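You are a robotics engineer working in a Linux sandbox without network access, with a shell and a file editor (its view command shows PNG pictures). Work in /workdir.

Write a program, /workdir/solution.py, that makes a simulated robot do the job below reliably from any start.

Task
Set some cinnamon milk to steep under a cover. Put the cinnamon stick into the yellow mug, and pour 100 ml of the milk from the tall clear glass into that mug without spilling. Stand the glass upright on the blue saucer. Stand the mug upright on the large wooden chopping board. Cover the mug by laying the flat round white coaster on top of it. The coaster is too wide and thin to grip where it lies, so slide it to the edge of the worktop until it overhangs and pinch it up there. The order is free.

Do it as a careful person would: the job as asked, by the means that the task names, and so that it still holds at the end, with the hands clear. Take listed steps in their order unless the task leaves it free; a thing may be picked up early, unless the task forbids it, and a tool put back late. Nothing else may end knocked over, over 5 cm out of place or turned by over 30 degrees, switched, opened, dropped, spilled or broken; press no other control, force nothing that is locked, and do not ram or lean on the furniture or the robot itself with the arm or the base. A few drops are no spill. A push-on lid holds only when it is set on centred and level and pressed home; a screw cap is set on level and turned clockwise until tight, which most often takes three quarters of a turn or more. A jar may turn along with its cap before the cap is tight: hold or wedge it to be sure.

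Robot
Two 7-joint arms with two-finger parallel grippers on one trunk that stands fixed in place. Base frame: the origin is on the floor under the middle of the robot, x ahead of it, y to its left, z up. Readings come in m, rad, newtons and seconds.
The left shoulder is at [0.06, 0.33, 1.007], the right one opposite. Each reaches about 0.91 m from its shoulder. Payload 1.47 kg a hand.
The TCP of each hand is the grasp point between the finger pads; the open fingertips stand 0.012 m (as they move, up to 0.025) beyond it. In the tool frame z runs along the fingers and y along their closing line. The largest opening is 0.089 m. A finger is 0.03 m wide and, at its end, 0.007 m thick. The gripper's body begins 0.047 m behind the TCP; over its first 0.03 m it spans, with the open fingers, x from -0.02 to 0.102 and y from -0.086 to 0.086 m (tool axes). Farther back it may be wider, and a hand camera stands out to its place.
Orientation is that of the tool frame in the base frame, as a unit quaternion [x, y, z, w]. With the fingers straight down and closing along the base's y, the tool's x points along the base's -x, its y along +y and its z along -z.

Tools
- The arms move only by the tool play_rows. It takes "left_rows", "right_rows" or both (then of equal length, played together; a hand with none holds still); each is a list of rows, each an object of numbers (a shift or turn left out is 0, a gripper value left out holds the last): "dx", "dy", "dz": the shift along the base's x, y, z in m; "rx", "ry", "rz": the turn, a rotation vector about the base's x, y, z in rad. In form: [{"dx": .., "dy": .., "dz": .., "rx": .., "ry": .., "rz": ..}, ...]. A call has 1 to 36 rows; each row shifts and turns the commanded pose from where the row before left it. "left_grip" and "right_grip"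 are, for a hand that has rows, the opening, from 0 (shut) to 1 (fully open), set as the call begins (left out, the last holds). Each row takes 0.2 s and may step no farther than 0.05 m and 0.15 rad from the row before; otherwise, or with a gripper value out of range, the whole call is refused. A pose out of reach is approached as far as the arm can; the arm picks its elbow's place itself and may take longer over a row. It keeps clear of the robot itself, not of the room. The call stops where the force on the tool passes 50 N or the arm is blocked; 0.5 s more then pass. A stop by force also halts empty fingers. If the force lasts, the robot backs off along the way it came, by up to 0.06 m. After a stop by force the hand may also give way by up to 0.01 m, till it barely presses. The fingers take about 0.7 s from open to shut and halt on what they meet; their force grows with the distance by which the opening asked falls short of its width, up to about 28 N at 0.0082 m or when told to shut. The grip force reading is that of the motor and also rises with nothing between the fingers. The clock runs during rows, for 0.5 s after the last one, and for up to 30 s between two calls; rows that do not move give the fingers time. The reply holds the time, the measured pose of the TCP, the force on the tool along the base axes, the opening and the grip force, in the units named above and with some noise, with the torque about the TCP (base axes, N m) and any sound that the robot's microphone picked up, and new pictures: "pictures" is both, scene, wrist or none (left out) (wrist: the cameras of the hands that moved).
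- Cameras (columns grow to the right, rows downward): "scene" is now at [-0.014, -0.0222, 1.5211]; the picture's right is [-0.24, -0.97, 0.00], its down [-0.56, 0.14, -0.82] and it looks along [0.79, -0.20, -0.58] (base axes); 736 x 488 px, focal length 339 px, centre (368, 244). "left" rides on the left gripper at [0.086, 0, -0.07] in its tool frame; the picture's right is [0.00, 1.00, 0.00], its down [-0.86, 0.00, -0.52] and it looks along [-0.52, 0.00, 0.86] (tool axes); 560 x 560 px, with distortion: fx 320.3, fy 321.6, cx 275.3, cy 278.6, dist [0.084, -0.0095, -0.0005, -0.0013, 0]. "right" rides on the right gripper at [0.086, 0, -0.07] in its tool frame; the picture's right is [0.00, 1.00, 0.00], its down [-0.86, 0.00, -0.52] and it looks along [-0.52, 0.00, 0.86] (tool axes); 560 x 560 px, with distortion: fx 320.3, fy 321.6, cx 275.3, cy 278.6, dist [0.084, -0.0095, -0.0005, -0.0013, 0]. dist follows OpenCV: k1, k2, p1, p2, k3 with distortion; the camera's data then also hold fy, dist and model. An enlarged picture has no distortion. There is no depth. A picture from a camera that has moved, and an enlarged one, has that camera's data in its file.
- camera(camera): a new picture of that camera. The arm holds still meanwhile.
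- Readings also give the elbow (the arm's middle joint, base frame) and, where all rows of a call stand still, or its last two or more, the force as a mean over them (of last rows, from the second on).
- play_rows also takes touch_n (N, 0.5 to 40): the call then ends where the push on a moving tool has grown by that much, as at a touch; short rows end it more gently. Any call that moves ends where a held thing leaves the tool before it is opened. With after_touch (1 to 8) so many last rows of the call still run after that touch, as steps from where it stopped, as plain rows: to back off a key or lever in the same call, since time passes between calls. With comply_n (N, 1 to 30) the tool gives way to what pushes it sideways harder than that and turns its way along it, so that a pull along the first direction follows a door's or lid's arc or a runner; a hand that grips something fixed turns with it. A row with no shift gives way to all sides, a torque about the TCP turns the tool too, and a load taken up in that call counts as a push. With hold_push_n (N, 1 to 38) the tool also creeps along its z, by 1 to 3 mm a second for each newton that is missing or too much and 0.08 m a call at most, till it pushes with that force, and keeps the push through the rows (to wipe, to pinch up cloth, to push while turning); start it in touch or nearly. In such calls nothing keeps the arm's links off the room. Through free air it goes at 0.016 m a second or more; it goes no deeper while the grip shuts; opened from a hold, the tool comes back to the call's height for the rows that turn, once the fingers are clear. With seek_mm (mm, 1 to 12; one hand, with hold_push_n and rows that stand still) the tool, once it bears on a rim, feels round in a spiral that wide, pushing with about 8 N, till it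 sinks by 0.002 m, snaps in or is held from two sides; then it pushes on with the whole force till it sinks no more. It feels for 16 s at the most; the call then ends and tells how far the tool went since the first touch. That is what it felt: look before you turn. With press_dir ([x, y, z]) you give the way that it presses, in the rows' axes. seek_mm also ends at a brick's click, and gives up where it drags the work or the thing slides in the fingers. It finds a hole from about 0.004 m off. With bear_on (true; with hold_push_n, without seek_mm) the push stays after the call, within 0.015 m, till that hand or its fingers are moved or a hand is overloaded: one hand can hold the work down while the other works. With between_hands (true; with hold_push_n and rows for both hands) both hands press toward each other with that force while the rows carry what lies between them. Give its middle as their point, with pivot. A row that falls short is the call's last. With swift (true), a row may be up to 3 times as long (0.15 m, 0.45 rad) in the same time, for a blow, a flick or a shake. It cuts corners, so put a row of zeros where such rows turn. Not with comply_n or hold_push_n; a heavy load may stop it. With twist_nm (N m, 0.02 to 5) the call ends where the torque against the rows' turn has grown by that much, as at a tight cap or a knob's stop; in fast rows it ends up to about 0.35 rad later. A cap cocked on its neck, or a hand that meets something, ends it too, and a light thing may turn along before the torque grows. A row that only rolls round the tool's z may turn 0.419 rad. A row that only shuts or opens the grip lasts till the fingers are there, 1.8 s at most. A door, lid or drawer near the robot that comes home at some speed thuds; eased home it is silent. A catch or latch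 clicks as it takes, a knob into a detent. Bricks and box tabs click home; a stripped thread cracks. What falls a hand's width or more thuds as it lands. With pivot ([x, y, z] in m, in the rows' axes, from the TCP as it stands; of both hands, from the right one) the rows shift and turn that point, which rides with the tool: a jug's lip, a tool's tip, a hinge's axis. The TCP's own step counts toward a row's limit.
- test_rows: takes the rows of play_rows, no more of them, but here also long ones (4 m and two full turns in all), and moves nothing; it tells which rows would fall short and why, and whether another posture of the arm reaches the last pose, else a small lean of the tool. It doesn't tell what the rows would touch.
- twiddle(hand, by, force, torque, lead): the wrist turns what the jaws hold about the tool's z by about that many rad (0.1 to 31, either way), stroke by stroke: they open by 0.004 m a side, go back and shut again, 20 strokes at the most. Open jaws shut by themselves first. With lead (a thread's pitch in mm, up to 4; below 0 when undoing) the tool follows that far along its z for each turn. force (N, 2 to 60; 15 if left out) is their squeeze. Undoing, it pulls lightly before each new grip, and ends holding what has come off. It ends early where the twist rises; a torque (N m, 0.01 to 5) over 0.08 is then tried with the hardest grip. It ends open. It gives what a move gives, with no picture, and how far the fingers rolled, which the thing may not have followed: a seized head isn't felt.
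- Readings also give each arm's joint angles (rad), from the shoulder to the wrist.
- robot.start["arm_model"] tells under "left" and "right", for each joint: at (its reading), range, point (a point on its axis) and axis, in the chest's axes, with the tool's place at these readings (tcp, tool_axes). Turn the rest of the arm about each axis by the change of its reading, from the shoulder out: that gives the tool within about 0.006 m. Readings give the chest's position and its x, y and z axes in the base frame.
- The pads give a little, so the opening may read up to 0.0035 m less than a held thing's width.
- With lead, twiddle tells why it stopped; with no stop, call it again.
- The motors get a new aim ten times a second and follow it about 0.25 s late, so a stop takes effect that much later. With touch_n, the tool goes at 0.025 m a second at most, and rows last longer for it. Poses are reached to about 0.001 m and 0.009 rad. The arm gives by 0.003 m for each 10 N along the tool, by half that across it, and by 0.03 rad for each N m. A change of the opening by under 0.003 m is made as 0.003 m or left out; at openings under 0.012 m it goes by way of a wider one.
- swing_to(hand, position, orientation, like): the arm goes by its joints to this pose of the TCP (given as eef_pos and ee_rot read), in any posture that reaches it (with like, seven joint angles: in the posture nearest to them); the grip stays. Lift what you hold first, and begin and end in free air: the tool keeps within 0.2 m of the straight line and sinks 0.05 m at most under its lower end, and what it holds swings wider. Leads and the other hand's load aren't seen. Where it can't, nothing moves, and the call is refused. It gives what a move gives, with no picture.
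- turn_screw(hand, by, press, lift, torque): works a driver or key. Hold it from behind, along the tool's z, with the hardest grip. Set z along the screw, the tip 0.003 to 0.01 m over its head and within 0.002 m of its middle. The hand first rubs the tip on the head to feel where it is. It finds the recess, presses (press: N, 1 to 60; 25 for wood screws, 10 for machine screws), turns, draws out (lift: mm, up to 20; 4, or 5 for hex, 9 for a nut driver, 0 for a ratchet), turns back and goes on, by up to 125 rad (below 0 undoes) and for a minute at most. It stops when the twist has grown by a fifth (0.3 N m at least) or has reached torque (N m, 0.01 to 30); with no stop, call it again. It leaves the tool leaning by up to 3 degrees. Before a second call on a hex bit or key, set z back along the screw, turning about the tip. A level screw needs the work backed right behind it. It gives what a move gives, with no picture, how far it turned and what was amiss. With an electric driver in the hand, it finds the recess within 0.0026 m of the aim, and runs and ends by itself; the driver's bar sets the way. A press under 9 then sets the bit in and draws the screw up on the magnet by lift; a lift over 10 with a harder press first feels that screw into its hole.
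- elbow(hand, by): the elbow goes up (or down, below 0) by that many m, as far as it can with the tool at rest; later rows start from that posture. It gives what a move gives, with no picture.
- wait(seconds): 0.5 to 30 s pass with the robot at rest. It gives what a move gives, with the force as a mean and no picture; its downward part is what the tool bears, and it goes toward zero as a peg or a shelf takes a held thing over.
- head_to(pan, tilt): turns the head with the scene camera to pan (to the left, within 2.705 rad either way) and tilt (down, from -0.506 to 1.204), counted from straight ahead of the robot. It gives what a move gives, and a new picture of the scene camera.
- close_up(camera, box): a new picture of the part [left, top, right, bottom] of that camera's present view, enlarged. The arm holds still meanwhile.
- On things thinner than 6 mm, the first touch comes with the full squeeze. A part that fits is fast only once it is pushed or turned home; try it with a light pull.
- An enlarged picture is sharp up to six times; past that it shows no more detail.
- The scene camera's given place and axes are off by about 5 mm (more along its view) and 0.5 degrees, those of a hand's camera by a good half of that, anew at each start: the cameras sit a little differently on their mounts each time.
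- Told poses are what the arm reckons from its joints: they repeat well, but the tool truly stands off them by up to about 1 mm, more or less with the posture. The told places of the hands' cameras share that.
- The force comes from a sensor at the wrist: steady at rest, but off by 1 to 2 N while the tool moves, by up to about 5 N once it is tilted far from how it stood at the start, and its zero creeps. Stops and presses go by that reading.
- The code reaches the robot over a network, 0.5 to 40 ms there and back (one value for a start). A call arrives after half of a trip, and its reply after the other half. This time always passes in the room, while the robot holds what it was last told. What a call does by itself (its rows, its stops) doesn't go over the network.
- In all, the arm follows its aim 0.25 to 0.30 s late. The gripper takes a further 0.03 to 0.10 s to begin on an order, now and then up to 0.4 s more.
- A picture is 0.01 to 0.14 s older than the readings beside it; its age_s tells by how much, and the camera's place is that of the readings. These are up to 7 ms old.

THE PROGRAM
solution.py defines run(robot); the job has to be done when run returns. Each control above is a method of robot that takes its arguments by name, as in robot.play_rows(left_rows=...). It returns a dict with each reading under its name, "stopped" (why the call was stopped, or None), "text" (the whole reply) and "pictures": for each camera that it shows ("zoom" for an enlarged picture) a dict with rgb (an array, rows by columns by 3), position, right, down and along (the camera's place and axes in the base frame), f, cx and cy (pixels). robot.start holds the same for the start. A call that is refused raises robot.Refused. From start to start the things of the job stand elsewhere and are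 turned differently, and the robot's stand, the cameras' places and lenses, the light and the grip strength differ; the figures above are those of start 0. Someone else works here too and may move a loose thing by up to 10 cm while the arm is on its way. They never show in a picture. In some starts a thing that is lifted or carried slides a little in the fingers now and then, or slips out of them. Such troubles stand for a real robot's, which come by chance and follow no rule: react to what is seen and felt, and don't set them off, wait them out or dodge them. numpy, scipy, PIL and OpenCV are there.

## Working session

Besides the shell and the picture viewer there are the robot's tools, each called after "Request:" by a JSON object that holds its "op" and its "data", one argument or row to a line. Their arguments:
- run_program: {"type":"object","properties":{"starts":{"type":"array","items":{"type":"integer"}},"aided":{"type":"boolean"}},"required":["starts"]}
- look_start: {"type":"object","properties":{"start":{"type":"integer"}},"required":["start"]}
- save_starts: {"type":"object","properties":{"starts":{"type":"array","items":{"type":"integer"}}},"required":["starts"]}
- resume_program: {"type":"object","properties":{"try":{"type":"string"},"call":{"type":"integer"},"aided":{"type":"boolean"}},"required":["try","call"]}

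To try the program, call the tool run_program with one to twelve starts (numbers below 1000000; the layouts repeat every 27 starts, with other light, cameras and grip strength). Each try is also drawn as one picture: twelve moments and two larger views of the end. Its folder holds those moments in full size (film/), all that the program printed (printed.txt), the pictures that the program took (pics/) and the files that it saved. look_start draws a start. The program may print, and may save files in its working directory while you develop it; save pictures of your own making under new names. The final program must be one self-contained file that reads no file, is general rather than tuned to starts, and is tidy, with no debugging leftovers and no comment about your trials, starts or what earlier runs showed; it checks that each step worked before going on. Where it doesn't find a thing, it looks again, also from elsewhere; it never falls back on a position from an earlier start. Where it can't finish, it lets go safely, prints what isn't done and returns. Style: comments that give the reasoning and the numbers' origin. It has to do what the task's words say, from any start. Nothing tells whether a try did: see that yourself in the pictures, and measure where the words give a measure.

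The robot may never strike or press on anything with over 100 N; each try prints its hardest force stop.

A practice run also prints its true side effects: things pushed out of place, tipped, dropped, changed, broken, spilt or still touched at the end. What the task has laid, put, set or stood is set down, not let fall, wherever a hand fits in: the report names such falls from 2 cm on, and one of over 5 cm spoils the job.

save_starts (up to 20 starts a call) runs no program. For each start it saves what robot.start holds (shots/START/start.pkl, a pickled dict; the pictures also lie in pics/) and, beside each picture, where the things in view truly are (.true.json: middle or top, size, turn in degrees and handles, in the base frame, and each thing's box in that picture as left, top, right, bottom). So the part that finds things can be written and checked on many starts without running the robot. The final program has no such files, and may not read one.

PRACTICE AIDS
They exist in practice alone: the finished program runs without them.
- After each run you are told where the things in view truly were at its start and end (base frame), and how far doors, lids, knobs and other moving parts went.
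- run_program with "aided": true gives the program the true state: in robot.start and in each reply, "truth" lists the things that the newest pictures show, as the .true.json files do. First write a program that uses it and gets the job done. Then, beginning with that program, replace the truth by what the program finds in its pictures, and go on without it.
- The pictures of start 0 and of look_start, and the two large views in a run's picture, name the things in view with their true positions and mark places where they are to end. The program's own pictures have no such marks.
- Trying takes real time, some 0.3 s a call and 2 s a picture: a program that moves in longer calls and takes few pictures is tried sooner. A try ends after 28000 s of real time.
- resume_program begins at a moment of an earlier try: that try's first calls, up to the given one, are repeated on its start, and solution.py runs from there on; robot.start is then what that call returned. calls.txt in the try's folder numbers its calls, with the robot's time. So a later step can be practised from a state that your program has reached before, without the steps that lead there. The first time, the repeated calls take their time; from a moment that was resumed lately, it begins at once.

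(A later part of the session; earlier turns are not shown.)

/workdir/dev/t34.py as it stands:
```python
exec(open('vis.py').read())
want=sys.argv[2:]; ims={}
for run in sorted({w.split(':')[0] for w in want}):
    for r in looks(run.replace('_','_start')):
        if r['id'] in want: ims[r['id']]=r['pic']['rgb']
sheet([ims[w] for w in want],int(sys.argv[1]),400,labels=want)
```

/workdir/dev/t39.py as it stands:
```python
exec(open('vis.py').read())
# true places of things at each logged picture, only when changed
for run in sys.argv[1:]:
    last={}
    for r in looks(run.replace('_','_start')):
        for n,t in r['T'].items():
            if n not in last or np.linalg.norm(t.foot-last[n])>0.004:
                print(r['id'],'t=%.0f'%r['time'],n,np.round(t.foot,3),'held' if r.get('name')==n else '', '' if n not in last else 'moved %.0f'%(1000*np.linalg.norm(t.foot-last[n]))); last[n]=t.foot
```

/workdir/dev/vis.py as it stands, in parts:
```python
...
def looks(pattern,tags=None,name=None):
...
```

Request:
{"op": "run_program", "data": {
  "starts": [116,114,117,119,121,122,123,124,125,128,129,130],
  "aided": true
}}

```text
start 116: the program ran to its end; ended at 401 s after 177 calls; force stops 0; side effects: none; picture: runs/036_start116/film.png
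truly, at the start (base frame, m): cinnamon stick middle [0.689, 0.166, 0.915], turned 107.0 degrees; yellow mug middle [0.713, 0.329, 0.956], turned 87.0 degrees; saucer middle [0.547, 0.577, 0.919], turned 136.0 degrees; large chopping board top [0.715, -0.085, 0.928], turned 0.0 degrees; coaster middle [0.582, 0.248, 0.913], turned -96.0 degrees
truly, at the end (base frame, m): yellow mug middle [0.618, -0.018, 0.974], turned 87.0 degrees; tall glass middle [0.549, 0.577, 0.986], turned 47.0 degrees; saucer middle [0.547, 0.577, 0.919], turned 137.0 degrees; large chopping board top [0.715, -0.085, 0.928], turned 0.0 degrees; coaster middle [0.617, -0.035, 1.024], turned -114.0 degrees
truly, parts that move: island top drawer slides from 0 (shut) to 430 (open) mm: 0 at the start, 0 to 0 on the way, 0 at the end; island cupboard door turns from 0 (shut) to 105 (open) degrees: 0 at the start, 0 to 0 on the way, 0 at the end
Done: 102 ml of milk steep under the coaster.

start 114: the program ran to its end; ended at 720 s after 362 calls; force stops 0; side effects: none; picture: runs/036_start114/film.png
truly, at the start (base frame, m): cinnamon stick middle [0.711, -0.286, 0.915], turned -69.0 degrees; yellow mug middle [0.692, -0.409, 0.956], turned -45.0 degrees; tall glass middle [0.814, -0.016, 0.98], turned -87.0 degrees; saucer middle [0.755, -0.172, 0.919], turned -124.0 degrees; large chopping board top [0.446, -0.566, 0.928], turned -45.0 degrees; coaster middle [0.568, -0.231, 0.913], turned -56.0 degrees
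truly, at the end (base frame, m): yellow mug middle [0.485, -0.628, 0.974], turned -102.0 degrees; tall glass middle [0.759, -0.17, 0.986], turned -101.0 degrees; saucer middle [0.755, -0.172, 0.919], turned -124.0 degrees; large chopping board top [0.446, -0.566, 0.928], turned -45.0 degrees; coaster middle [0.488, -0.607, 1.024], turned -91.0 degrees
truly, parts that move: island top drawer slides from 0 (shut) to 430 (open) mm: 0 at the start, 0 to 0 on the way, 0 at the end
Trouble: the glass has slid in the fingers.
Done: 105 ml of milk steep under the coaster.

start 117: the program ran to its end; ended at 470 s after 239 calls; force stops 0; side effects: none; picture: runs/036_start117/film.png
truly, at the start (base frame, m): cinnamon stick middle [0.654, 0.327, 0.915], turned 146.0 degrees; yellow mug middle [0.779, 0.2, 0.956], turned 0.0 degrees; tall glass middle [0.63, 0.449, 0.98], turned 127.0 degrees; saucer middle [0.672, 0.613, 0.919], turned -152.0 degrees; large chopping board top [0.715, -0.085, 0.928], turned 0.0 degrees; coaster middle [0.559, 0.194, 0.913], turned 148.0 degrees
truly, at the end (base frame, m): yellow mug middle [0.628, -0.039, 0.974], turned -35.0 degrees; tall glass middle [0.67, 0.613, 0.986], turned 129.0 degrees; saucer middle [0.672, 0.613, 0.919], turned -152.0 degrees; coaster middle [0.613, -0.026, 1.024], turned 140.0 degrees
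truly, parts that move: island top drawer slides from 0 (shut) to 430 (open) mm: 0 at the start, 0 to 0 on the way, 0 at the end; island cupboard door turns from 0 (shut) to 105 (open) degrees: 0 at the start, 0 to 0 on the way, 0 at the end
Trouble: the mug has slid in the fingers.
Done: 100 ml of milk steep under the coaster.

start 119: the program ran to its end; ended at 396 s after 197 calls; force stops 0; side effects: none; picture: runs/036_start119/film.png
truly, at the start (base frame, m): cinnamon stick middle [0.586, 0.539, 0.915], turned -116.0 degrees; yellow mug middle [0.779, 0.2, 0.956], turned 0.0 degrees; tall glass middle [0.686, 0.559, 0.98], turned 54.0 degrees; saucer middle [0.531, 0.359, 0.919], turned -2.0 degrees; large chopping board top [0.715, -0.085, 0.928], turned 0.0 degrees; coaster middle [0.631, 0.193, 0.913], turned 82.0 degrees
truly, at the end (base frame, m): yellow mug middle [0.629, -0.041, 0.974], turned -22.0 degrees; tall glass middle [0.53, 0.359, 0.986], turned -2.0 degrees; saucer middle [0.531, 0.359, 0.919], turned -2.0 degrees; large chopping board top [0.715, -0.085, 0.928], turned 0.0 degrees; coaster middle [0.612, -0.032, 1.024], turned 72.0 degrees
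truly, parts that move: island top drawer slides from 0 (shut) to 430 (open) mm: 0 at the start, 0 to 0 on the way, 0 at the end; island cupboard door turns from 0 (shut) to 105 (open) degrees: 0 at the start, 0 to 0 on the way, 0 at the end
Trouble: the right arm has no clear way on from where it is.
Done: 101 ml of milk steep under the coaster.

start 121: the program ran to its end; ended at 388 s after 190 calls; force stops 0; side effects: none; picture: runs/036_start121/film.png
truly, at the start (base frame, m): cinnamon stick middle [0.681, 0.236, 0.915], turned -73.0 degrees; yellow mug middle [0.779, 0.2, 0.956], turned 0.0 degrees; tall glass middle [0.715, 0.612, 0.98], turned -10.0 degrees; saucer middle [0.536, 0.549, 0.919], turned -63.0 degrees; large chopping board top [0.715, -0.085, 0.928], turned 0.0 degrees; coaster middle [0.56, 0.182, 0.913], turned -74.0 degrees
truly, at the end (base frame, m): yellow mug middle [0.635, -0.038, 0.974], turned -3.0 degrees; tall glass middle [0.538, 0.549, 0.986], turned -76.0 degrees; saucer middle [0.536, 0.549, 0.919], turned -63.0 degrees; coaster middle [0.614, -0.036, 1.024], turned -101.0 degrees
truly, parts that move: island top drawer slides from 0 (shut) to 430 (open) mm: 0 at the start, 0 to 0 on the way, 0 at the end; island cupboard door turns from 0 (shut) to 105 (open) degrees: 0 at the start, 0 to 0 on the way, 0 at the end
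Done: 96 ml of milk steep under the coaster.

start 122: the program ran to its end; ended at 520 s after 266 calls; force stops 0; side effects: none; picture: runs/036_start122/film.png
truly, at the start (base frame, m): cinnamon stick middle [0.551, 0.562, 0.915], turned -6.0 degrees; yellow mug middle [0.779, 0.25, 0.956], turned 0.0 degrees; tall glass middle [0.709, 0.491, 0.98], turned -23.0 degrees; saucer middle [0.601, 0.683, 0.919], turned 17.0 degrees; large chopping board top [0.715, -0.035, 0.928], turned 0.0 degrees; coaster middle [0.62, 0.255, 0.913], turned 164.0 degrees
truly, at the end (base frame, m): yellow mug middle [0.631, 0.014, 0.974], turned -1.0 degrees; tall glass middle [0.601, 0.685, 0.986], turned -21.0 degrees; saucer middle [0.601, 0.683, 0.919], turned 18.0 degrees; coaster middle [0.611, 0.018, 1.024], turned 131.0 degrees
truly, parts that move: island top drawer slides from 0 (shut) to 430 (open) mm: 0 at the start, 0 to 0 on the way, 0 at the end; island cupboard door turns from 0 (shut) to 105 (open) degrees: 0 at the start, 0 to 0 on the way, 0 at the end
Trouble: the mug has slid in the fingers.
Done: 106 ml of milk steep under the coaster.

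start 123: the program ran to its end; ended at 376 s after 188 calls; force stops 0; side effects: none; picture: runs/036_start123/film.png
truly, at the start (base frame, m): cinnamon stick middle [0.737, 0.481, 0.915], turned -139.0 degrees; yellow mug middle [0.724, 0.273, 0.956], turned 73.0 degrees; tall glass middle [0.66, 0.592, 0.98], turned -92.0 degrees; saucer middle [0.576, 0.442, 0.919], turned 69.0 degrees; large chopping board top [0.715, -0.035, 0.928], turned 0.0 degrees; coaster middle [0.53, 0.237, 0.913], turned -79.0 degrees
truly, at the end (base frame, m): yellow mug middle [0.629, 0.024, 0.974], turned 38.0 degrees; tall glass middle [0.575, 0.443, 0.986], turned -155.0 degrees; saucer middle [0.576, 0.442, 0.919], turned 69.0 degrees; coaster middle [0.612, 0.014, 1.024], turned -96.0 degrees
truly, parts that move: island top drawer slides from 0 (shut) to 430 (open) mm: 0 at the start, 0 to 0 on the way, 0 at the end; island cupboard door turns from 0 (shut) to 105 (open) degrees: 0 at the start, 0 to 0 on the way, 0 at the end
Done: 98 ml of milk steep under the coaster.

start 124: the program ran to its end; ended at 364 s after 183 calls; force stops 0; side effects: none; picture: runs/036_start124/film.png
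truly, at the start (base frame, m): cinnamon stick middle [0.736, 0.354, 0.915], turned 6.0 degrees; yellow mug middle [0.779, 0.25, 0.956], turned 0.0 degrees; tall glass middle [0.596, 0.473, 0.98], turned 102.0 degrees; saucer middle [0.676, 0.643, 0.919], turned -163.0 degrees; large chopping board top [0.715, -0.035, 0.928], turned 0.0 degrees; coaster middle [0.539, 0.23, 0.913], turned 15.0 degrees
truly, at the end (base frame, m): yellow mug middle [0.631, 0.007, 0.974], turned -46.0 degrees; tall glass middle [0.678, 0.64, 0.986], turned 107.0 degrees; saucer middle [0.676, 0.643, 0.919], turned -163.0 degrees; coaster middle [0.614, 0.023, 1.024], turned -17.0 degrees
truly, parts that move: island top drawer slides from 0 (shut) to 430 (open) mm: 0 at the start, 0 to 0 on the way, 0 at the end; island cupboard door turns from 0 (shut) to 105 (open) degrees: 0 at the start, 0 to 0 on the way, 0 at the end
Done: 97 ml of milk steep under the coaster.

start 125: the program ran to its end; ended at 553 s after 289 calls; force stops 0; side effects: none; picture: runs/036_start125/film.png
truly, at the start (base frame, m): cinnamon stick middle [0.55, 0.416, 0.915], turned 147.0 degrees; yellow mug middle [0.763, 0.338, 0.956], turned 45.0 degrees; tall glass middle [0.521, 0.665, 0.98], turned 120.0 degrees; saucer middle [0.39, 0.377, 0.919], turned -46.0 degrees; large chopping board top [0.919, 0.092, 0.928], turned 45.0 degrees; coaster middle [0.596, 0.21, 0.913], turned -73.0 degrees
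truly, at the end (base frame, m): yellow mug middle [0.828, 0.063, 0.974], turned 21.0 degrees; tall glass middle [0.388, 0.376, 0.986], turned 67.0 degrees; saucer middle [0.39, 0.377, 0.919], turned -46.0 degrees; large chopping board top [0.919, 0.092, 0.928], turned 45.0 degrees; coaster middle [0.81, 0.057, 1.024], turned -105.0 degrees
truly, parts that move: island top drawer slides from 0 (shut) to 430 (open) mm: 0 at the start, 0 to 0 on the way, 0 at the end; island cupboard door turns from 0 (shut) to 105 (open) degrees: 0 at the start, 0 to 0 on the way, 0 at the end
Trouble: the glass has slid in the fingers.
Trouble: the left arm fell short.
Trouble: the left arm has no clear way on from where it is.
Trouble: the left arm fell short.
Trouble: the left arm has no clear way on from where it is.
Trouble: the left arm has no clear way on from where it is.
Done: 100 ml of milk steep under the coaster.

start 128: the program ran to its end; ended at 351 s after 166 calls; force stops 0; side effects: none; picture: runs/036_start128/film.png
truly, at the start (base frame, m): cinnamon stick middle [0.56, 0.326, 0.915], turned -172.0 degrees; yellow mug middle [0.779, 0.2, 0.956], turned 0.0 degrees; tall glass middle [0.696, 0.549, 0.98], turned -180.0 degrees; saucer middle [0.555, 0.484, 0.919], turned -51.0 degrees; large chopping board top [0.715, -0.085, 0.928], turned 0.0 degrees; coaster middle [0.613, 0.187, 0.913], turned -144.0 degrees
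truly, at the end (base frame, m): yellow mug middle [0.634, -0.032, 0.974], turned 3.0 degrees; tall glass middle [0.555, 0.48, 0.986], turned 108.0 degrees; saucer middle [0.555, 0.484, 0.919], turned -51.0 degrees; large chopping board top [0.715, -0.085, 0.928], turned 0.0 degrees; coaster middle [0.615, -0.031, 1.024], turned -154.0 degrees
truly, parts that move: island top drawer slides from 0 (shut) to 430 (open) mm: 0 at the start, 0 to 0 on the way, 0 at the end; island cupboard door turns from 0 (shut) to 105 (open) degrees: 0 at the start, 0 to 0 on the way, 0 at the end
Done: 96 ml of milk steep under the coaster.

start 129: the program ran to its end; ended at 418 s after 198 calls; force stops 0; side effects: none; picture: runs/036_start129/film.png
truly, at the start (base frame, m): cinnamon stick middle [0.535, -0.081, 0.915], turned -32.0 degrees; yellow mug middle [0.779, -0.3, 0.956], turned 0.0 degrees; tall glass middle [0.631, -0.097, 0.98], turned -19.0 degrees; saucer middle [0.701, 0.116, 0.919], turned 94.0 degrees; large chopping board top [0.715, -0.585, 0.928], turned 0.0 degrees; coaster middle [0.601, -0.281, 0.913], turned -120.0 degrees
truly, at the end (base frame, m): yellow mug middle [0.669, -0.592, 0.974], turned 27.0 degrees; tall glass middle [0.703, 0.115, 0.986], turned -11.0 degrees; saucer middle [0.701, 0.116, 0.919], turned 94.0 degrees; large chopping board top [0.715, -0.585, 0.928], turned 0.0 degrees; coaster middle [0.65, -0.598, 1.024], turned -170.0 degrees
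Done: 104 ml of milk steep under the coaster.

start 130: the program ran to its end; ended at 400 s after 204 calls; force stops 0; side effects: none; picture: runs/036_start130/film.png
truly, at the start (base frame, m): cinnamon stick middle [0.507, 0.486, 0.915], turned -163.0 degrees; yellow mug middle [0.779, 0.25, 0.956], turned 0.0 degrees; tall glass middle [0.661, 0.624, 0.98], turned -150.0 degrees; saucer middle [0.675, 0.48, 0.919], turned -156.0 degrees; large chopping board top [0.715, -0.035, 0.928], turned 0.0 degrees; coaster middle [0.566, 0.226, 0.913], turned -71.0 degrees
truly, at the end (base frame, m): yellow mug middle [0.631, 0.008, 0.974], turned -33.0 degrees; tall glass middle [0.675, 0.483, 0.986], turned 169.0 degrees; saucer middle [0.675, 0.48, 0.919], turned -155.0 degrees; coaster middle [0.613, 0.02, 1.024], turned -87.0 degrees
truly, parts that move: island top drawer slides from 0 (shut) to 430 (open) mm: 0 at the start, 0 to 0 on the way, 0 at the end; island cupboard door turns from 0 (shut) to 105 (open) degrees: 0 at the start, 0 to 0 on the way, 0 at the end
Done: 97 ml of milk steep under the coaster.
```

```bash
cd /workdir; for s in 125 119 114; do echo == $s; grep -v "^  sight\|^PIC\|^shift\|^  seat" runs/036_start$s/trace.txt | cut -c1-170; done
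```

```text
== 125
edge 45.0 0.4622 0.3721
middle -0.09
begin left 0.0984 [-0.5012 -1.0208  0.1946  2.6375  0.4135  0.5776 -0.3036] 1
begin right 0.0458 [ 0.5064  0.5924  0.7017  1.2104 -0.6606  0.53    0.354 ] 1
begin right 0.0206 [ 0.2276  0.4851  0.3243  1.2808 -0.2922  0.4447  0.1695] 1
STEP mug_to_board 44.6
begin left 4.1898 [-1.6206 -0.6065  1.7843  1.7036 -0.8016  1.3153  1.7578] 1
grip mug 0.0769 23.6
convey mug False 84.1 [0.3, 0.5, -2.5] 23.6
stood mug [ 0.0004  0.0002 -0.0002] [0.6, 0.6, -2.4]
STEP stick_to_mug 95.3
begin left 1.4142 [-1.8679 -0.8204  1.2293  1.5343  0.122   2.0768  1.7808] 1
stick touch [ 0.0009 -0.0002  0.0005] [-0.9, 0.3, 1.2]
grip stick 0.0115 24.1
stick in False [ 0.0016 -0.0006  0.    ] [0.7, 0.6, -0.2]
STEP pour_milk 131.7
begin left 3.4784 [ 0.0653 -0.2221 -0.1189  2.133  -1.3293  1.2559  1.83  ] 2
gauge 154.6329 0.6251
grip glass 0.0575 20.9
convey glass False 189.5 [0.8, 0.6, -4.0] 23.9
TROUBLE Trouble('the glass has slid in the fingers') 189.5 
convey glass False 192.8 [0.8, 0.9, -3.8] 24.0
stood glass [-0.0001  0.0002 -0.0003] [1.1, 0.5, -2.7]
gauge 152.9961 0.7626
middle -0.09
begin right 0.0454 [-0.0114  0.6076  0.7038  1.1883 -0.6689  0.5395  0.353 ] 1
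begin right 0.0909 [-0.4291  0.688   1.6594  1.7407 -0.2003  0.6204 -0.6058] 1
begin right 0.0635 [-0.8765  0.6233  1.7054  1.8045 -0.0713  0.6046 -0.6868] 1
begin right 0.0837 [-0.0266  0.8709  1.538   1.4345 -0.501   0.7302 -0.4583] 1
begin left 0.1062 [-0.5667 -0.7939 -0.3915  2.4031  0.5691  0.9258 -1.1456] 1
begin left 0.0577 [-0.3751 -0.6835 -0.0682  2.3539  0.8991  1.1409 -1.3837] 1
STEP pour_milk 250.9
begin left 3.5176 [ 0.358   0.0992  0.3169  1.815  -1.4533  0.7259  1.6932] 1
gauge 153.4797 0.7895
grip glass 0.0584 23.9
convey glass False 278.0 [0.6, 1.0, -4.0] 24.1
TROUBLE Trouble('the left arm fell short') 289.3 
TROUBLE Trouble('the left arm has no clear way on from where it is') 
TROUBLE Trouble('the left arm fell short') 
TROUBLE Trouble('the left arm has no clear way on from where it is') 
TROUBLE Trouble('the left arm has no clear way on from where it is') 
middle -0.09
begin right 0.0457 [-0.0114  0.6076  0.7038  1.1883 -0.6689  0.5395  0.353 ] 1
begin right 0.091 [-0.4222  0.6902  1.6581  1.7384 -0.2046  0.6211 -0.6032] 1
begin right 0.0841 [-1.2865  0.5531  1.7572  1.8544  0.0744  0.6009 -0.7824] 1
STEP pour_milk 340.6
begin left 3.8586 [ 0.3179  0.1655  0.5844  1.6766 -1.2341  1.4099  1.7643] 1
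gauge 153.4202 0.8205
grip glass 0.0567 20.5
convey glass False 374.3 [1.0, 0.7, -4.0] 20.2
tilt 76.4989 76.5816
tilt 77.9989 77.8582 keep 54.6329 slant 45.0
convey glass False 422.1 [-0.4, 0.9, -2.8] 19.4
convey glass False 429.0 [-0.6, 1.1, -2.9] 19.3
stood glass [0.     0.0001 0.0004] [-0.3, 0.9, -0.4]
gauge 54.834 0.7325
STEP slide_coaster 440.7
begin left 1.2025 [ 0.6332 -0.1722 -0.3585  1.6577 -0.0603  1.6452  0.054 ] 1
  edge 0.4738 0.1346
press [ 0.0003  0.0005 -0.0014] [-0.7, 0.4, 1.0]
drawn None [ 0.0024  0.0007 -0.0011] [2.6, 0.9, 5.9]
begin left 0.0575 [ 1.3023 -1.3259 -0.4738  2.5733 -1.1462  1.1303  0.8211] 1
STEP cover_mug 468.8
begin left 0.8508 [ 1.124   0.1077 -0.0151  1.9598 -1.4108  1.8534  0.5192] 1
grip coaster 0.0067 23.7
laid True [-0.0003 -0.0005 -0.0006] [1.3, 1.2, 0.2]
middle -0.1
begin right 0.0455 [-0.0114  0.6076  0.7038  1.1883 -0.6689  0.5395  0.353 ] 1
begin right 0.0911 [-0.4214  0.6924  1.6568  1.7361 -0.2088  0.6219 -0.6006] 1
begin right 0.0617 [-0.0095  0.883   1.5253  1.3984 -0.5145  0.7423 -0.4566] 1
begin left 0.1079 [-0.5296 -0.7496 -0.3961  2.3794  0.5843  0.9017 -1.1535] 1
begin left 0.0577 [-0.3631 -0.6398 -0.0572  2.3282  0.9105  1.11   -1.3831] 1
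END 553.4 cpu 83.3445 {'board': [0.9167, 0.0909, 0.91], 'saucer': [0.389, 0.3762, 0.91], 'mug': [0.8109, 0.0572, 0.928], 'glass': [0.3893, 0.3745, 0.915], 'coaster': [0.8
== 119
edge 0.0 0.4645 0.5868
middle 0.37
begin left 0.1035 [-0.3191 -0.2541  0.5518  2.011  -0.7882  0.7966  1.2542] 1
begin right 0.0681 [ 0.2547  0.9008  1.1762  0.9513 -1.1848  0.7852  0.4523] 1
begin right 0.102 [-0.1025 -0.1757  0.7499  1.924  -0.8001  0.7902  1.2507] 1
STEP mug_to_board 40.1
begin right 2.3943 [ 0.3154  0.3239  0.6027  1.5898 -1.5466  0.7803  1.6268] 1
TROUBLE Trouble('the right arm has no clear way on from where it is') 48.5 
middle 0.37
begin left 0.1033 [-0.5312  0.1114  0.8333  1.7005  0.8241  0.8011 -1.2301] 1
begin left 0.0876 [-0.9546 -0.8245  0.0267  2.4123  0.9745  1.4212 -1.4863] 1
STEP mug_to_board 85.4
begin left 2.7371 [-0.2745  0.202  -0.0398  1.7337  1.5053  1.153  -1.8804] 1
grip mug 0.0768 22.5
convey mug False 122.5 [0.4, -0.1, -4.6] 22.3
stood mug [ 0.      0.0002 -0.0011] [0.5, -0.4, -3.9]
STEP stick_to_mug 133.9
begin left 1.0748 [-1.8545 -1.1928  1.0689  1.9692  0.7958  1.0308  0.2767] 1
stick touch [ 0.0001 -0.0002  0.0002] [-0.3, -0.2, 0.8]
grip stick 0.0116 28.5
stick in False [ 0.0005 -0.0003 -0.0001] [0.5, 0.1, -1.0]
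STEP pour_milk 169.6
begin left 2.3903 [-1.974   1.0067  1.7609  1.9125 -0.0689  0.5442 -0.9977] 1
gauge 141.711 0.7374
grip glass 0.0583 26.8
convey glass False 218.3 [0.6, -0.2, -4.7] 26.5
tilt 78.1779 77.9337
tilt 79.6779 79.7393 keep 41.711 slant -28.0
convey glass False 257.8 [0.5, -0.2, -4.1] 27.1
convey glass False 265.1 [0.3, -0.3, -4.0] 23.1
stood glass [-0.0002 -0.0001  0.0007] [0.6, -0.3, -1.6]
gauge 40.7112 0.7221
STEP slide_coaster 277.2
begin left 1.4943 [-0.176  -0.1722  0.359   1.6581  0.0603  1.6448 -0.0542] 2
  edge 0.475 0.1085
press [-0.0003  0.0001 -0.0004] [-0.1, 0.0, 0.6]
drawn None [ 0.0018  0.0005 -0.0005] [2.6, -0.6, 5.8]
begin left 0.0728 [ 1.277  -1.445  -0.3632  2.6299 -1.0622  1.2286  0.801 ] 1
STEP cover_mug 307.7
begin right 1.0174 [ 0.6397  0.076   0.7105  2.0181 -1.8122  1.2492  0.5342] 1
grip coaster 0.0072 27.8
laid True [ 0.0001  0.0005 -0.0004] [0.5, -0.8, 0.9]
middle 0.36
begin left 0.104 [-0.5351  0.1023  0.8396  1.7079  0.8335  0.8054 -1.2362] 1
begin left 0.0872 [-0.9665 -0.8332  0.0248  2.4157  0.9736  1.4359 -1.4903] 1
begin left 0.055 [-1.0402 -0.5781  0.1038  2.277   1.0166  1.1605 -1.4388] 1
begin left 0.0707 [-0.6837  0.0169  0.1248  1.7613  0.9348  0.8608 -1.2967] 1
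begin left 0.0732 [-0.5271 -0.6251  0.0963  2.3063  1.0146  1.2031 -1.4474] 1
END 396.2 cpu 61.3069 {'board': [0.7142, -0.0831, 0.91], 'saucer': [0.5279, 0.3569, 0.91], 'mug': [0.6126, -0.0343, 0.928], 'glass': [0.5293, 0.361, 0.915], 'coaster': [0
== 114
edge -45.0 0.4683 0.3878
middle 0.38
begin left 0.047 [ 0.1863  0.5633  0.6969  1.2516 -0.6431  0.5123  0.3544] 1
begin right 0.1101 [-1.1086 -0.0497  0.8453  1.811   0.9875  0.898  -1.3314] 1
begin left 0.0567 [ 0.6738  0.8133  0.9651  0.9716 -0.9711  0.6999  0.4064] 1
begin left 0.0838 [ 0.6202  0.2317  0.1606  1.5038 -0.9418  0.8835  1.2445] 1
begin right 0.0735 [-0.8272  0.5517  1.2757  1.5443 -1.0211  0.5586  0.6071] 1
begin right 0.0982 [ 1.1556 -1.3419 -0.4595  2.5815 -1.136   1.1434  0.8186] 1
begin right 0.0335 [ 1.0497 -0.9002 -0.8122  2.2889 -1.2631  0.8073  0.8432] 1
begin left 0.0481 [-0.3053  0.5344  0.6889  1.2907 -0.6221  0.4945  0.3517] 1
begin right 2.191 [ 0.1744  0.9025  0.2365  0.5774 -0.2489  0.7154  0.0764] 1
begin left 0.0899 [ 0.2019  0.4213  0.9122  1.4486  0.4239  0.7098 -0.9791] 1
STEP mug_to_board 99.0
begin right 3.4702 [ 0.0847 -0.3614 -0.1007  2.3062 -1.9869  0.3916  2.0572] 1
grip mug 0.0785 20.8
convey mug False 138.1 [0.0, 0.2, -3.3] 20.6
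stood mug [-0.0006 -0.0002 -0.0003] [0.0, 0.2, -3.4]
STEP stick_to_mug 151.1
begin right 1.6464 [ 0.0105 -0.0468  0.3487  1.6842 -0.6489  1.502   1.5953] 1
stick touch [ 0.0004  0.0002 -0.0006] [0.1, 0.1, 0.6]
grip stick 0.0115 23.1
stick in False [ 0.0003  0.     -0.0001] [0.4, 0.4, -0.3]
STEP pour_milk 188.0
begin right 2.8879 [ 0.7619  0.2776 -0.2285  1.6025 -1.3245  0.6181  1.6049] 1
gauge 178.7839 0.614
grip glass 0.0583 21.5
convey glass True 217.1 [0.6, 2.4, 0.7] 0.9
TROUBLE Trouble('the glass has slid in the fingers') 218.6 
convey glass True 220.3 [-0.1, 1.4, -2.0] 22.3
convey glass True 223.2 [0.2, 1.1, -2.8] 21.9
convey glass True 226.1 [0.3, 1.1, -2.7] 21.2
convey glass True 229.0 [-0.2, 0.5, -4.5] 21.7
convey glass False 235.0 [0.1, 0.5, -4.7] 21.8
stood glass [ 0.0004 -0.0002  0.0024] [0.0, 0.6, -3.3]
gauge 180.0475 0.4829
middle 0.38
begin left 0.0568 [ 0.6766  0.8143  0.9649  0.9697 -0.9712  0.7005  0.4058] 1
begin left 0.0812 [ 0.7799  0.3822  0.1594  1.3045 -0.931   0.9113  1.1902] 1
begin left 0.0512 [ 0.6202  0.2317  0.1606  1.5038 -0.9418  0.8835  1.2445] 1
begin right 0.0736 [-0.8272  0.5517  1.2757  1.5443 -1.0211  0.5586  0.6071] 1
begin right 0.098 [ 1.1556 -1.3419 -0.4595  2.5815 -1.136   1.1434  0.8186] 1
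begin right 0.0338 [ 1.0497 -0.9002 -0.8122  2.2889 -1.2631  0.8073  0.8432] 1
begin left 0.0476 [-0.3053  0.5344  0.6889  1.2907 -0.6221  0.4945  0.3517] 1
begin right 2.1904 [ 0.1744  0.9025  0.2365  0.5774 -0.2489  0.7154  0.0764] 1
begin left 0.0899 [ 0.2019  0.4213  0.9122  1.4486  0.4239  0.7098 -0.9791] 1
STEP pour_milk 326.1
begin right 3.5179 [-0.0336  0.219   0.2157  1.6582  1.2962  0.9863 -1.7089] 1
gauge 179.0786 0.6875
grip glass 0.0583 22.1
convey glass False 392.1 [0.0, 0.6, -4.7] 22.8
tilt 73.6005 73.6982
tilt 75.1005 75.288 keep 78.7839 slant -28.0
convey glass False 443.1 [-0.5, 0.2, -3.3] 21.6
convey glass False 450.5 [-0.3, 0.1, -3.3] 22.5
stood glass [0.0003 0.0006 0.0019] [-0.2, 0.6, -2.0]
gauge 86.2147 0.6875
STEP pour_milk 462.2
begin right 2.9576 [ 0.6448  0.0511 -0.1912  1.8674 -1.4253  0.6961  1.6994] 2
gauge 87.2153 0.6923
grip glass 0.0589 23.4
convey glass False 510.5 [-0.2, -0.1, -3.0] 21.3
tilt 73.6005 73.7332
tilt 75.1005 75.0344 keep 78.7839 slant -28.0
convey glass False 548.9 [-0.1, -0.1, -3.3] 21.3
convey glass False 556.3 [-0.2, 0.2, -3.3] 20.9
stood glass [0.0003 0.0001 0.0019] [0.2, -0.4, -0.9]
gauge 73.6293 0.6755
STEP slide_coaster 567.9
begin right 1.2704 [ 0.6018 -0.1717 -0.3595  1.6572 -0.0603  1.6453  0.054 ] 1
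  edge 0.477 0.1345
press [ 0.     -0.0002 -0.0011] [-0.2, -0.4, 1.0]
drawn None [ 0.0006  0.0004 -0.0008] [0.2, -0.5, 6.6]
begin right 0.0627 [ 1.2451 -1.4129 -0.3937  2.6157 -1.0863  1.2019  0.8066] 1
STEP cover_mug 595.5
begin right 0.944 [ 1.1246  0.0066  0.0014  2.0778 -1.3982  1.8664  0.5393] 1
grip coaster 0.0072 22.2
laid True [ 0.0001 -0.0004 -0.0001] [0.0, -0.1, 0.7]
middle 0.38
begin left 0.0565 [ 0.6757  0.814   0.965   0.9703 -0.9712  0.7003  0.406 ] 1
begin left 0.0808 [ 0.7698  0.3796  0.168   1.3083 -0.9351  0.9124  1.1927] 1
begin left 0.0486 [ 0.6514  0.2605  0.1261  1.4663 -0.9297  0.8824  1.2306] 1
begin right 0.0673 [-0.8101  0.5711  1.2661  1.5186 -1.0354  0.5718  0.6063] 1
begin right 0.0965 [ 1.1457 -1.3262 -0.4734  2.5733 -1.1459  1.1308  0.821 ] 1
begin right 0.0336 [ 1.05   -0.8763 -0.8302  2.2715 -1.2596  0.789   0.8406] 1
begin left 0.0469 [-0.2871  0.5703  0.6982  1.2417 -0.6475  0.5166  0.3545] 1
begin right 3.097 [-0.7459  0.5272  0.8947  1.3229  0.2936  0.7218 -0.8978] 1
begin left 0.0892 [ 0.2327  0.4526  0.8956  1.4088  0.3891  0.7131 -0.9561] 1
begin right 0.1077 [-0.5304 -0.722  -0.3813  2.3659  0.6125  0.9026 -1.1728] 1
END 720.4 cpu 88.1406 {'board': [0.447, -0.5684, 0.91], 'saucer': [0.7572, -0.1715, 0.91], 'mug': [0.4894, -0.6077, 0.928], 'glass': [0.7587, -0.17, 0.915], 'coaster': [0
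```

```bash
cd /workdir; awk '$2>250 && $2<312' runs/036_start125/calls.txt; cd dev; python t39.py 036_125; export OMP_NUM_THREADS=1; python - <<'EOF'
exec(open('/workdir/dev/plansim.py').read().split("if __name__")[0])
R=list(looks('036_start125'))
np.set_printoptions(precision=3,suppress=True,linewidth=160)
for r in R:
    if 245<r['time']<320 and r['cam']!='zoom': print(r['id'],r['time'],r['stack'][-4:],r['joints']['left'],r['poses']['left'][0],r['poses']['left'][1][:,2])
EOF
```

```text
131 250.9 s swing_to
132 250.9 s camera
133 255.7 s play_rows
134 257.6 s swing_to
135 259.6 s swing_to
136 261.6 s swing_to
137 261.6 s camera
138 264.6 s play_rows
139 264.6 s camera
140 265.2 s camera
141 266.6 s play_rows
142 270.8 s play_rows
143 271.7 s play_rows
144 273.6 s play_rows
145 273.6 s camera
146 275.0 s play_rows
147 275.0 s camera
148 278.0 s play_rows
149 278.0 s camera
150 278.2 s camera
151 283.7 s play_rows
152 283.7 s camera
153 289.3 s play_rows
154 289.3 s camera
155 290.9 s play_rows
156 292.2 s play_rows
157 292.2 s camera
158 293.8 s play_rows
159 293.8 s camera
160 300.0 s play_rows
161 302.1 s play_rows
162 303.7 s play_rows
163 307.2 s play_rows
164 310.0 s swing_to
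036_125:1 t=12 stick [0.55  0.416 0.91 ]  
036_125:1 t=12 mug [0.751 0.326 0.91 ]  
036_125:1 t=12 glass [0.521 0.665 0.91 ]  
036_125:1 t=12 saucer [0.39  0.377 0.91 ]  
036_125:1 t=12 board [0.919 0.092 0.91 ]  
036_125:1 t=12 coaster [0.596 0.21  0.91 ]  
036_125:16 t=71 mug [0.75  0.328 0.93 ] held moved 20
036_125:17 t=84 mug [0.815 0.057 0.947] held moved 279
036_125:19 t=93 mug [0.812 0.057 0.928]  moved 19
036_125:22 t=120 stick [0.823 0.053 1.105] held moved 494
036_125:23 t=130 stick [0.828 0.051 0.969]  moved 136
036_125:28 t=157 glass [0.519 0.665 0.929] held moved 19
036_125:29 t=190 glass [ 0.748 -0.011  0.948] held moved 714
036_125:31 t=193 glass [0.729 0.024 0.946] held moved 40
036_125:32 t=202 glass [0.727 0.023 0.928]  moved 18
036_125:52 t=274 glass [0.729 0.019 0.928] held moved 4
036_125:53 t=275 glass [0.729 0.018 0.946] held moved 18
036_125:54 t=278 glass [ 0.743 -0.009  0.957] held moved 32
036_125:56 t=284 glass [ 0.736 -0.026  0.945] held moved 22
036_125:57 t=289 glass [ 0.747 -0.015  0.93 ] held moved 22
036_125:58 t=292 glass [ 0.747 -0.01   0.977] held moved 47
036_125:59 t=294 glass [ 0.747 -0.009  1.007] held moved 30
036_125:60 t=314 glass [ 0.753 -0.011  0.928]  moved 79
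036_125:75 t=368 glass [ 0.758 -0.015  0.928] held moved 6
036_125:76 t=369 glass [ 0.757 -0.015  0.947] held moved 19
036_125:77 t=374 glass [ 0.743 -0.008  0.957] held moved 19
036_125:79 t=380 glass [ 0.752 -0.001  0.973] held moved 20
036_125:83 t=404 glass [ 0.744 -0.008  0.956] held moved 20
036_125:84 t=424 glass [0.464 0.293 0.946] held moved 411
036_125:85 t=429 glass [0.39  0.376 0.946] held moved 111
036_125:87 t=438 glass [0.388 0.376 0.916]  moved 30
036_125:91 t=469 coaster [0.549 0.16  0.91 ]  moved 69
036_125:94 t=492 coaster [0.761 0.049 1.096] held moved 303
036_125:95 t=511 coaster [0.81  0.057 1.02 ]  moved 90
036_125:47 247.3 ['survey', 'look_out', 'look_round', 'hand_views'] [-0.567 -0.798 -0.387  2.405  0.567  0.923 -1.141] [0.341 0.593 1.181] [ 0.819  0.009 -0.573]
036_125:48 250.9 ['survey', 'look_out', 'look_round', 'hand_views'] [-0.354 -0.686 -0.084  2.358  0.894  1.133 -1.384] [0.45 0.35 1.18] [ 0.632 -0.524 -0.57 ]
036_125:49 261.6 ['pick_vessel', 'reach', 'look_round', 'hand_views'] [ 0.258  0.101  0.422  1.817 -1.47   0.733  1.702] [0.634 0.013 1.16 ] [ 0.937  0.082 -0.339]
036_125:50 264.6 ['reach', 'find', 'look_at', 'hand_views'] [ 0.387  0.225  0.295  1.946 -1.766  0.752  2.07 ] [0.635 0.014 1.038] [ 0.937  0.082 -0.339]
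036_125:51 264.6 ['pick_vessel', 'gauge', 'gauge', 'hand_views'] [ 0.387  0.225  0.295  1.946 -1.766  0.752  2.07 ] [0.635 0.014 1.038] [ 0.937  0.082 -0.339]
036_125:52 273.6 ['pick_vessel', 'regard', 'seat', 'hand_views'] [ 0.354  0.489  0.251  1.682 -1.868  0.702  2.075] [0.719 0.017 0.999] [ 0.937  0.085 -0.338]
036_125:53 275.0 ['secure', 'regard', 'seat', 'hand_views'] [ 0.346  0.464  0.258  1.674 -1.82   0.688  2.019] [0.719 0.016 1.017] [ 0.936  0.082 -0.342]
036_125:54 278.0 ['secure', 'regard', 'seat', 'hand_views'] [ 0.34   0.52   0.267  1.573 -1.822  0.607  1.95 ] [ 0.733 -0.01   1.028] [ 0.939  0.001 -0.344]
036_125:55 278.0 ['pour_milk', 'moved', 'look_at', 'hand_views'] [ 0.34   0.52   0.267  1.573 -1.822  0.607  1.95 ] [ 0.733 -0.01   1.028] [ 0.939  0.001 -0.344]
036_125:56 283.7 ['secure', 'regard', 'seat', 'hand_views'] [-0.176  0.691  0.84   1.381 -0.555  0.562  1.126] [0.744 0.    1.049] [ 0.532 -0.407 -0.743]
036_125:57 289.3 ['put_down', 'regard', 'seat', 'hand_views'] [ 0.393  0.504  0.201  1.56  -1.805  0.576  1.974] [ 0.732 -0.014  1.04 ] [ 0.944 -0.01  -0.329]
036_125:58 292.2 ['put_down', 'regard', 'seat', 'hand_views'] [ 0.372  0.454  0.22   1.529 -1.648  0.572  1.777] [ 0.733 -0.01   1.087] [ 0.94   0.001 -0.341]
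036_125:59 293.8 ['put_down', 'regard', 'seat', 'hand_views'] [ 0.361  0.433  0.236  1.496 -1.562  0.576  1.674] [ 0.734 -0.01   1.117] [ 0.94   0.002 -0.341]
036_125:60 314.1 ['work', 'survey', 'survey', 'head_views'] [-1.871 -0.297 -0.051  1.794 -0.017  1.456  0.019] [-0.09   0.724  1.177] [-0.068  0.175 -0.982]
036_125:62 315.5 ['work', 'survey', 'survey', 'head_views'] [-1.871 -0.297 -0.051  1.794 -0.017  1.456  0.019] [-0.09   0.724  1.177] [-0.068  0.175 -0.982]
036_125:64 317.0 ['work', 'survey', 'survey', 'head_views'] [-1.871 -0.297 -0.051  1.794 -0.017  1.456  0.019] [-0.09   0.724  1.177] [-0.068  0.175 -0.982]
036_125:66 318.3 ['work', 'survey', 'survey', 'head_views'] [-1.871 -0.297 -0.051  1.794 -0.017  1.456  0.019] [-0.09   0.724  1.177] [-0.068  0.175 -0.982]
```

```bash
cd /workdir; grep -v "^  sight\|^shift" runs/036_start125/trace.txt | cut -c1-170 | sed -n '/PIC 52/,/PIC 61/p'; cd dev; export OMP_NUM_THREADS=1; python t34.py 4 036_125:54 036_125:56 036_125:57 036_125:59; sed -n 262,280p ../src/d_moves.py; cat ../src/e3_fit.py
```

```text
PIC 52 left advance/pour_milk/pick_vessel/regard/seat/hand_views t=273.6
  seat glass 0.8011 [ 0.0057 -0.0006 -0.002 ] 0.0
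PIC 53 left advance/pour_milk/pick_vessel/secure/regard/seat/hand_views t=275.0
  seat glass 0.7723 [-0.0002 -0.0001  0.    ] 0.0
convey glass False 278.0 [0.6, 1.0, -4.0] 24.1
PIC 54 left advance/pour_milk/convey/unshifted/secure/regard/seat/hand_views t=278.0
  seat glass 0.6683 [ 0.0001 -0.      0.0002] 0.0
PIC 55 left advance/pour_milk/moved/look_at/hand_views t=278.0
PIC 56 left advance/pour_milk/pour/unshifted/secure/regard/seat/hand_views t=283.7
  seat glass 0.8801 [ 0.0212  0.0004 -0.0357] 10.1151
TROUBLE Trouble('the left arm fell short') 289.3 
PIC 57 left clear_hands/put_down/regard/seat/hand_views t=289.3
  seat glass 0.989 [-0.0142  0.0001  0.001 ] -6.4137
TROUBLE Trouble('the left arm has no clear way on from where it is') 
TROUBLE Trouble('the left arm fell short') 
PIC 58 left clear_hands/put_down/regard/seat/hand_views t=292.2
  seat glass 1.0 [ 0.  0. -0.] 0.0
TROUBLE Trouble('the left arm has no clear way on from where it is') 
PIC 59 left clear_hands/put_down/regard/seat/hand_views t=293.8
  seat glass 1.0 [0. 0. 0.] 0.0
TROUBLE Trouble('the left arm has no clear way on from where it is') 
PIC 60 scene survey/survey/head_views t=314.1
PIC 61 zoom survey/survey t=314.1
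                                   "handle": yaw - azimuth})]

    def put_vessel(self, name, spots, hand, choice):
        """Carry a vessel to one of the spots, given as (foot, cost), and stand it there."""
        options = []
        for spot, spot_cost in spots:
            for azimuth, cost in fan(self.outward(hand, spot), 60 * DEG, 20 * DEG) + [(choice["azimuth"], 0.0)]:
                for waypoints, route_cost in self.routes(choice["foot"], spot):
                    legs = self.carry(name, choice, waypoints, azimuth)
                    legs.append(carrying(choice["grip"], spot, turn(UP * azimuth), choice["width"],
                                         legs[0].touch))
                    options.append(Option(legs, spot_cost + cost + route_cost,
                                          {"azimuth": azimuth, "foot": spot, "leg": legs[-1]}))
        return options

    def leave_vessel(self, name, hand, choice):
        """Straight back with open fingers, then up."""
        leg = choice["leg"]
        back = leg.place - heading(choice["azimuth"]) * STAND_OFF
# ---------------------------------------------------------------------------------------------
# Fitting outlines to the fingers and to what they hold; these views are in the tool's frame
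# ---------------------------------------------------------------------------------------------

def search_grid(score, start, reaches, rounds, count=7):
    """The parameters that score highest, by ever finer grids; score also gets the grid's pitch."""
    best, reaches = np.array(start, float), np.array(reaches, float)
    unit = np.stack(np.meshgrid(*[np.linspace(-1, 1, count if reach else 1) for reach in reaches]), -1)
    for _ in range(rounds):
        trials = best + unit.reshape(-1, len(best)) * reaches
        values = score(trials, 2 * reaches[0] / (count - 1))
        best, reaches = trials[np.argmax(values)], reaches * 3 / (count - 1)
    return best, float(values.max())


def rightward(pixels):
    """Unit vectors to the right of lines in a picture; zero where a line has shrunk to a point."""
    way = np.gradient(pixels, axis=-2)
    return way[..., ::-1] * (-1, 1) / (np.linalg.norm(way, axis=-1, keepdims=True) + 1e-9)


def camera_shift(view):
    """How far a hand's camera is off its told place, from the outline of its open fingers.

    The view is in the tool's frame. Returns the shift and how well the outline fits, up to 1.
    """
    # The corners of one finger as the camera sees them: along its back, over the tip, down the pad.
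    corners = np.array([(0.015, 0.0062, -0.002), (0.015, 0.0062, 0.012), (0.015, 0.0010, 0.012),
                        (0.012, 0.0, 0.012), (-0.013, 0.0, 0.012), (-0.015, 0.0, 0.010),
                        (-0.015, 0.0, -0.020)]) + (0, OPEN / 2, 0)
    shares = np.linspace(0.15, 0.85, 8)[:, None]
    lines = np.array([corners[i] + shares * (corners[i + 1] - corners[i]) for i in (0, 1, 3, 5)])
    lines = np.concatenate([lines, lines[:, ::-1] * (1, -1, 1)])
    outward = rightward(view.project(lines)).reshape(-1, 2)
    grey = view.rgb.mean(-1)
    # Anything well lighter than the black fingers counts alike as background.
    light = ramp(grey, *(np.percentile(grey, 90) * np.array([0.2, 0.5])))

    def score(shifts, pitch):
        pixels = view.project(lines.reshape(-1, 3) - (shifts @ view.axes)[:, None])
        blur = max(1.0, 0.5 * pitch * view.focal[0] / 0.11)
        smooth = cv2.GaussianBlur(light, (0, 0), blur)
        return (view.sample(smooth, pixels + blur * outward) - view.sample(smooth, pixels - blur * outward)).mean(1)

    shift, value = search_grid(score, np.zeros(3), np.full(3, 0.012), 8)
    return shift, value / 0.6


def snap(view, channel, outline, start, step):
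    """The parameters that lay an outline on the nearest steps of a channel, and the share that fits.

    The channel rises by "step" or more toward the outline's right, as one walks along it.
    """
    channel, best = cv2.GaussianBlur(channel, (0, 0), 1.0), np.array(start, float)
    for reach in (12, 6, 3):
        pixels = view.project(outline(best))
        pixels, across = pixels.reshape(-1, 2), rightward(pixels).reshape(-1, 2)
        offsets = np.linspace(-reach, reach, 8 * reach + 1)
        probes = pixels[:, None] + offsets[:, None] * across[:, None]
        rises = view.sample(channel, probes + 1.5 * across[:, None]) - view.sample(channel, probes - 1.5 * across[:, None])
        targets = probes[np.arange(len(probes)), rises.argmax(1)]
        weights = ramp(rises.max(1), 0.3 * step, step) * view.shows(targets)

        def misses(trial):
            return ((view.project(outline(trial)).reshape(-1, 2) - targets) * across).sum(1)

        best = least_squares(lambda trial: weights * misses(trial), best, loss="cauchy", f_scale=reach / 3, x_scale="jac").x
    return best, float(np.mean(weights * (np.abs(misses(best)) < 1.5)))


def best_line(view, lines, labels):
    """Of closely spaced lines, the label of the one that an edge runs along, and the match, up to 1.

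    A line is made of arcs that all have to match; the array's shape is (lines, arcs, points, 3).
    """
    # Milk differs most from the worktop, the board and the mug in the blue channel.
    slopes = edges(np.log(view.rgb[..., 2] + 12), view.clear > 0, 0.005)
    pixels = view.project(lines)
    slopes = view.sample(slopes, pixels)
    across = (slopes[..., ::-1] * rightward(pixels)).sum(-1)
    # Slopes across a line speak for it, slopes along it against it.
    match = ((2 * across ** 2 - (slopes ** 2).sum(-1)) * view.shows(pixels)).mean(2)
    match = np.maximum(match, 0).prod(1) ** (1 / lines.shape[1])
    near = np.abs(np.arange(len(match)) - np.argmax(match)) < 20
    weight = np.maximum(match - 0.7 * match.max(), 0) * near
    return float(np.average(labels, weights=weight + 1e-12)), float(match.max())


def seat_in_fingers(view, name, grip):
    """A held vessel's grip as its rim shows it, and how much of the rim fits, up to 1.

    The view is in the tool's frame. Between flat pads a thing can only shift along them and turn
    about their closing line.
    """
    radius, height = (MUG_INNER, MUG_HEIGHT) if name == "mug" else (GLASS_LIP, GLASS_HEIGHT)
    centre = grip.foot + grip.frame[:, 2] * height
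    ring = circle(1.0, 0.0, 80) @ grip.frame.T

    def rim(trials, size=radius):
        return size * ring @ np.swapaxes(turn(trials[..., 3:] * (0, 1, 0)), -1, -2) + centre + trials[..., None, :3]

    # The mug's rim is a yellow line; the glass's mirrors the dark gripper. Neither is 25 px wide.
    if name == "mug":
        channel = np.minimum(np.minimum(view.rgb[..., 0], view.rgb[..., 1]) - view.rgb[..., 2], 70)
    else:
        channel = -view.rgb.mean(-1)
    line = ramp(cv2.morphologyEx(cv2.GaussianBlur(channel, (0, 0), 1.0), cv2.MORPH_TOPHAT, np.ones((25, 25))), 10, 60)

    def score(trials, pitch):
        pixels = view.project(rim(trials, radius + 0.001))
        blur = max(3.0, 0.4 * pitch * view.focal[0] / 0.09)
        return (view.sample(cv2.GaussianBlur(line, (0, 0), blur), pixels) * view.shows(pixels)).mean(1)

    starts = [np.zeros(4)] + [search_grid(score, np.zeros(4), (reach, 0, reach, twist), 4, count)[0]
                              for reach, twist, count in ((0.008, 0.08, 11), (0.045, 0, 25), (0.045, 0.45, 11))]
    # A ring looks the same when it is tipped over past the line of sight, so tilt counts against a fit.
    best, share = max((snap(view, channel, rim, start, 20) for start in starts),
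                      key=lambda fit: fit[1] - abs(fit[0][3]))
    tilt = best[3]
    if name == "glass":
        # The rim's facets leave the tilt unsure by 3 degrees; the near edge of the foot settles it.
        tilts = tilt + np.arange(-6, 6, 0.1) * DEG
        sole = circle(GLASS_SOLE, -height, 80)[24:57] @ grip.frame.T
        soles = sole @ np.swapaxes(turn(np.outer(tilts, (0, 1, 0))), 1, 2) + centre + best[:3]
        found, match = best_line(view, soles[:, None], tilts)
        tilt, unsure = (found, 1.5 * DEG) if match > 0.45 else (tilt, 3.5 * DEG)
        tilt *= abs(tilt) > unsure
    frame = turn((0, tilt, 0)) @ grip.frame
    return grip._replace(foot=centre + best[:3] - frame[:, 2] * height, frame=frame), share


def bore(z):
    return np.interp(z, (GLASS_FLOOR, GLASS_HEIGHT), GLASS_BORE)


def volume_under(level, tilt):
    """The glass's content up to a level surface that crosses its axis at a height, summed in slices."""
    z = np.linspace(GLASS_FLOOR, GLASS_HEIGHT, 400)
    cut = np.clip((z - level) / (bore(z) * max(np.tan(tilt), 0.02)), -1, 1)
    return 1e6 * (GLASS_HEIGHT - GLASS_FLOOR) * np.mean(bore(z) ** 2 * (np.arccos(cut) - cut * np.sqrt(1 - cut ** 2)))


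def level_of(volume):
    levels = np.linspace(GLASS_FLOOR, GLASS_HEIGHT, 27)
    return float(np.interp(volume, [volume_under(level, 0.0) for level in levels], levels))


def volume_kept(tilt):
    """What stays in the tipped glass, level with its lip."""
    return volume_under(GLASS_HEIGHT - GLASS_BORE[1] * np.tan(tilt), tilt)


def tilt_that_keeps(volume):
    """Milk stops running while it still stands a little over the lip; the gauge gives by how much."""
    tilts = np.linspace(MOST_TILT, 0.0, 177)
    level = np.interp(volume, [volume_kept(tilt) for tilt in tilts], tilts)
    return float(min(level + np.interp(volume, (30, 80), (0.5, 1.1)) * DEG, MOST_TILT))


def milk_in_glass(view, foot):
    """The volume in a standing glass, and how well its rim and the milk's edge show, up to 1."""
    # The rim gives the glass's place as this very picture has it, whatever the camera's error.
    rim = circle(GLASS_BORE[1] - 0.0005, GLASS_HEIGHT, 80)
    foot, share = snap(view, -view.rgb.mean(-1), lambda trial: trial + rim, foot, 20)
    # The surface's far and near thirds; its sides run along the wall's outline at any level.
    angles = bearing(foot - view.position) + np.array([[0.0], [np.pi]]) + np.linspace(-60, 60, 50) * DEG
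    arcs = np.stack([np.cos(angles), np.sin(angles), 0 * angles], -1)
    levels = np.arange(GLASS_FLOOR, GLASS_HEIGHT - 0.015, 0.0002)
    z = levels[:, None, None, None]
    level, match = best_line(view, foot + bore(z) * arcs + z * UP, levels)
    return volume_under(level, 0.0), min(share, match)
```

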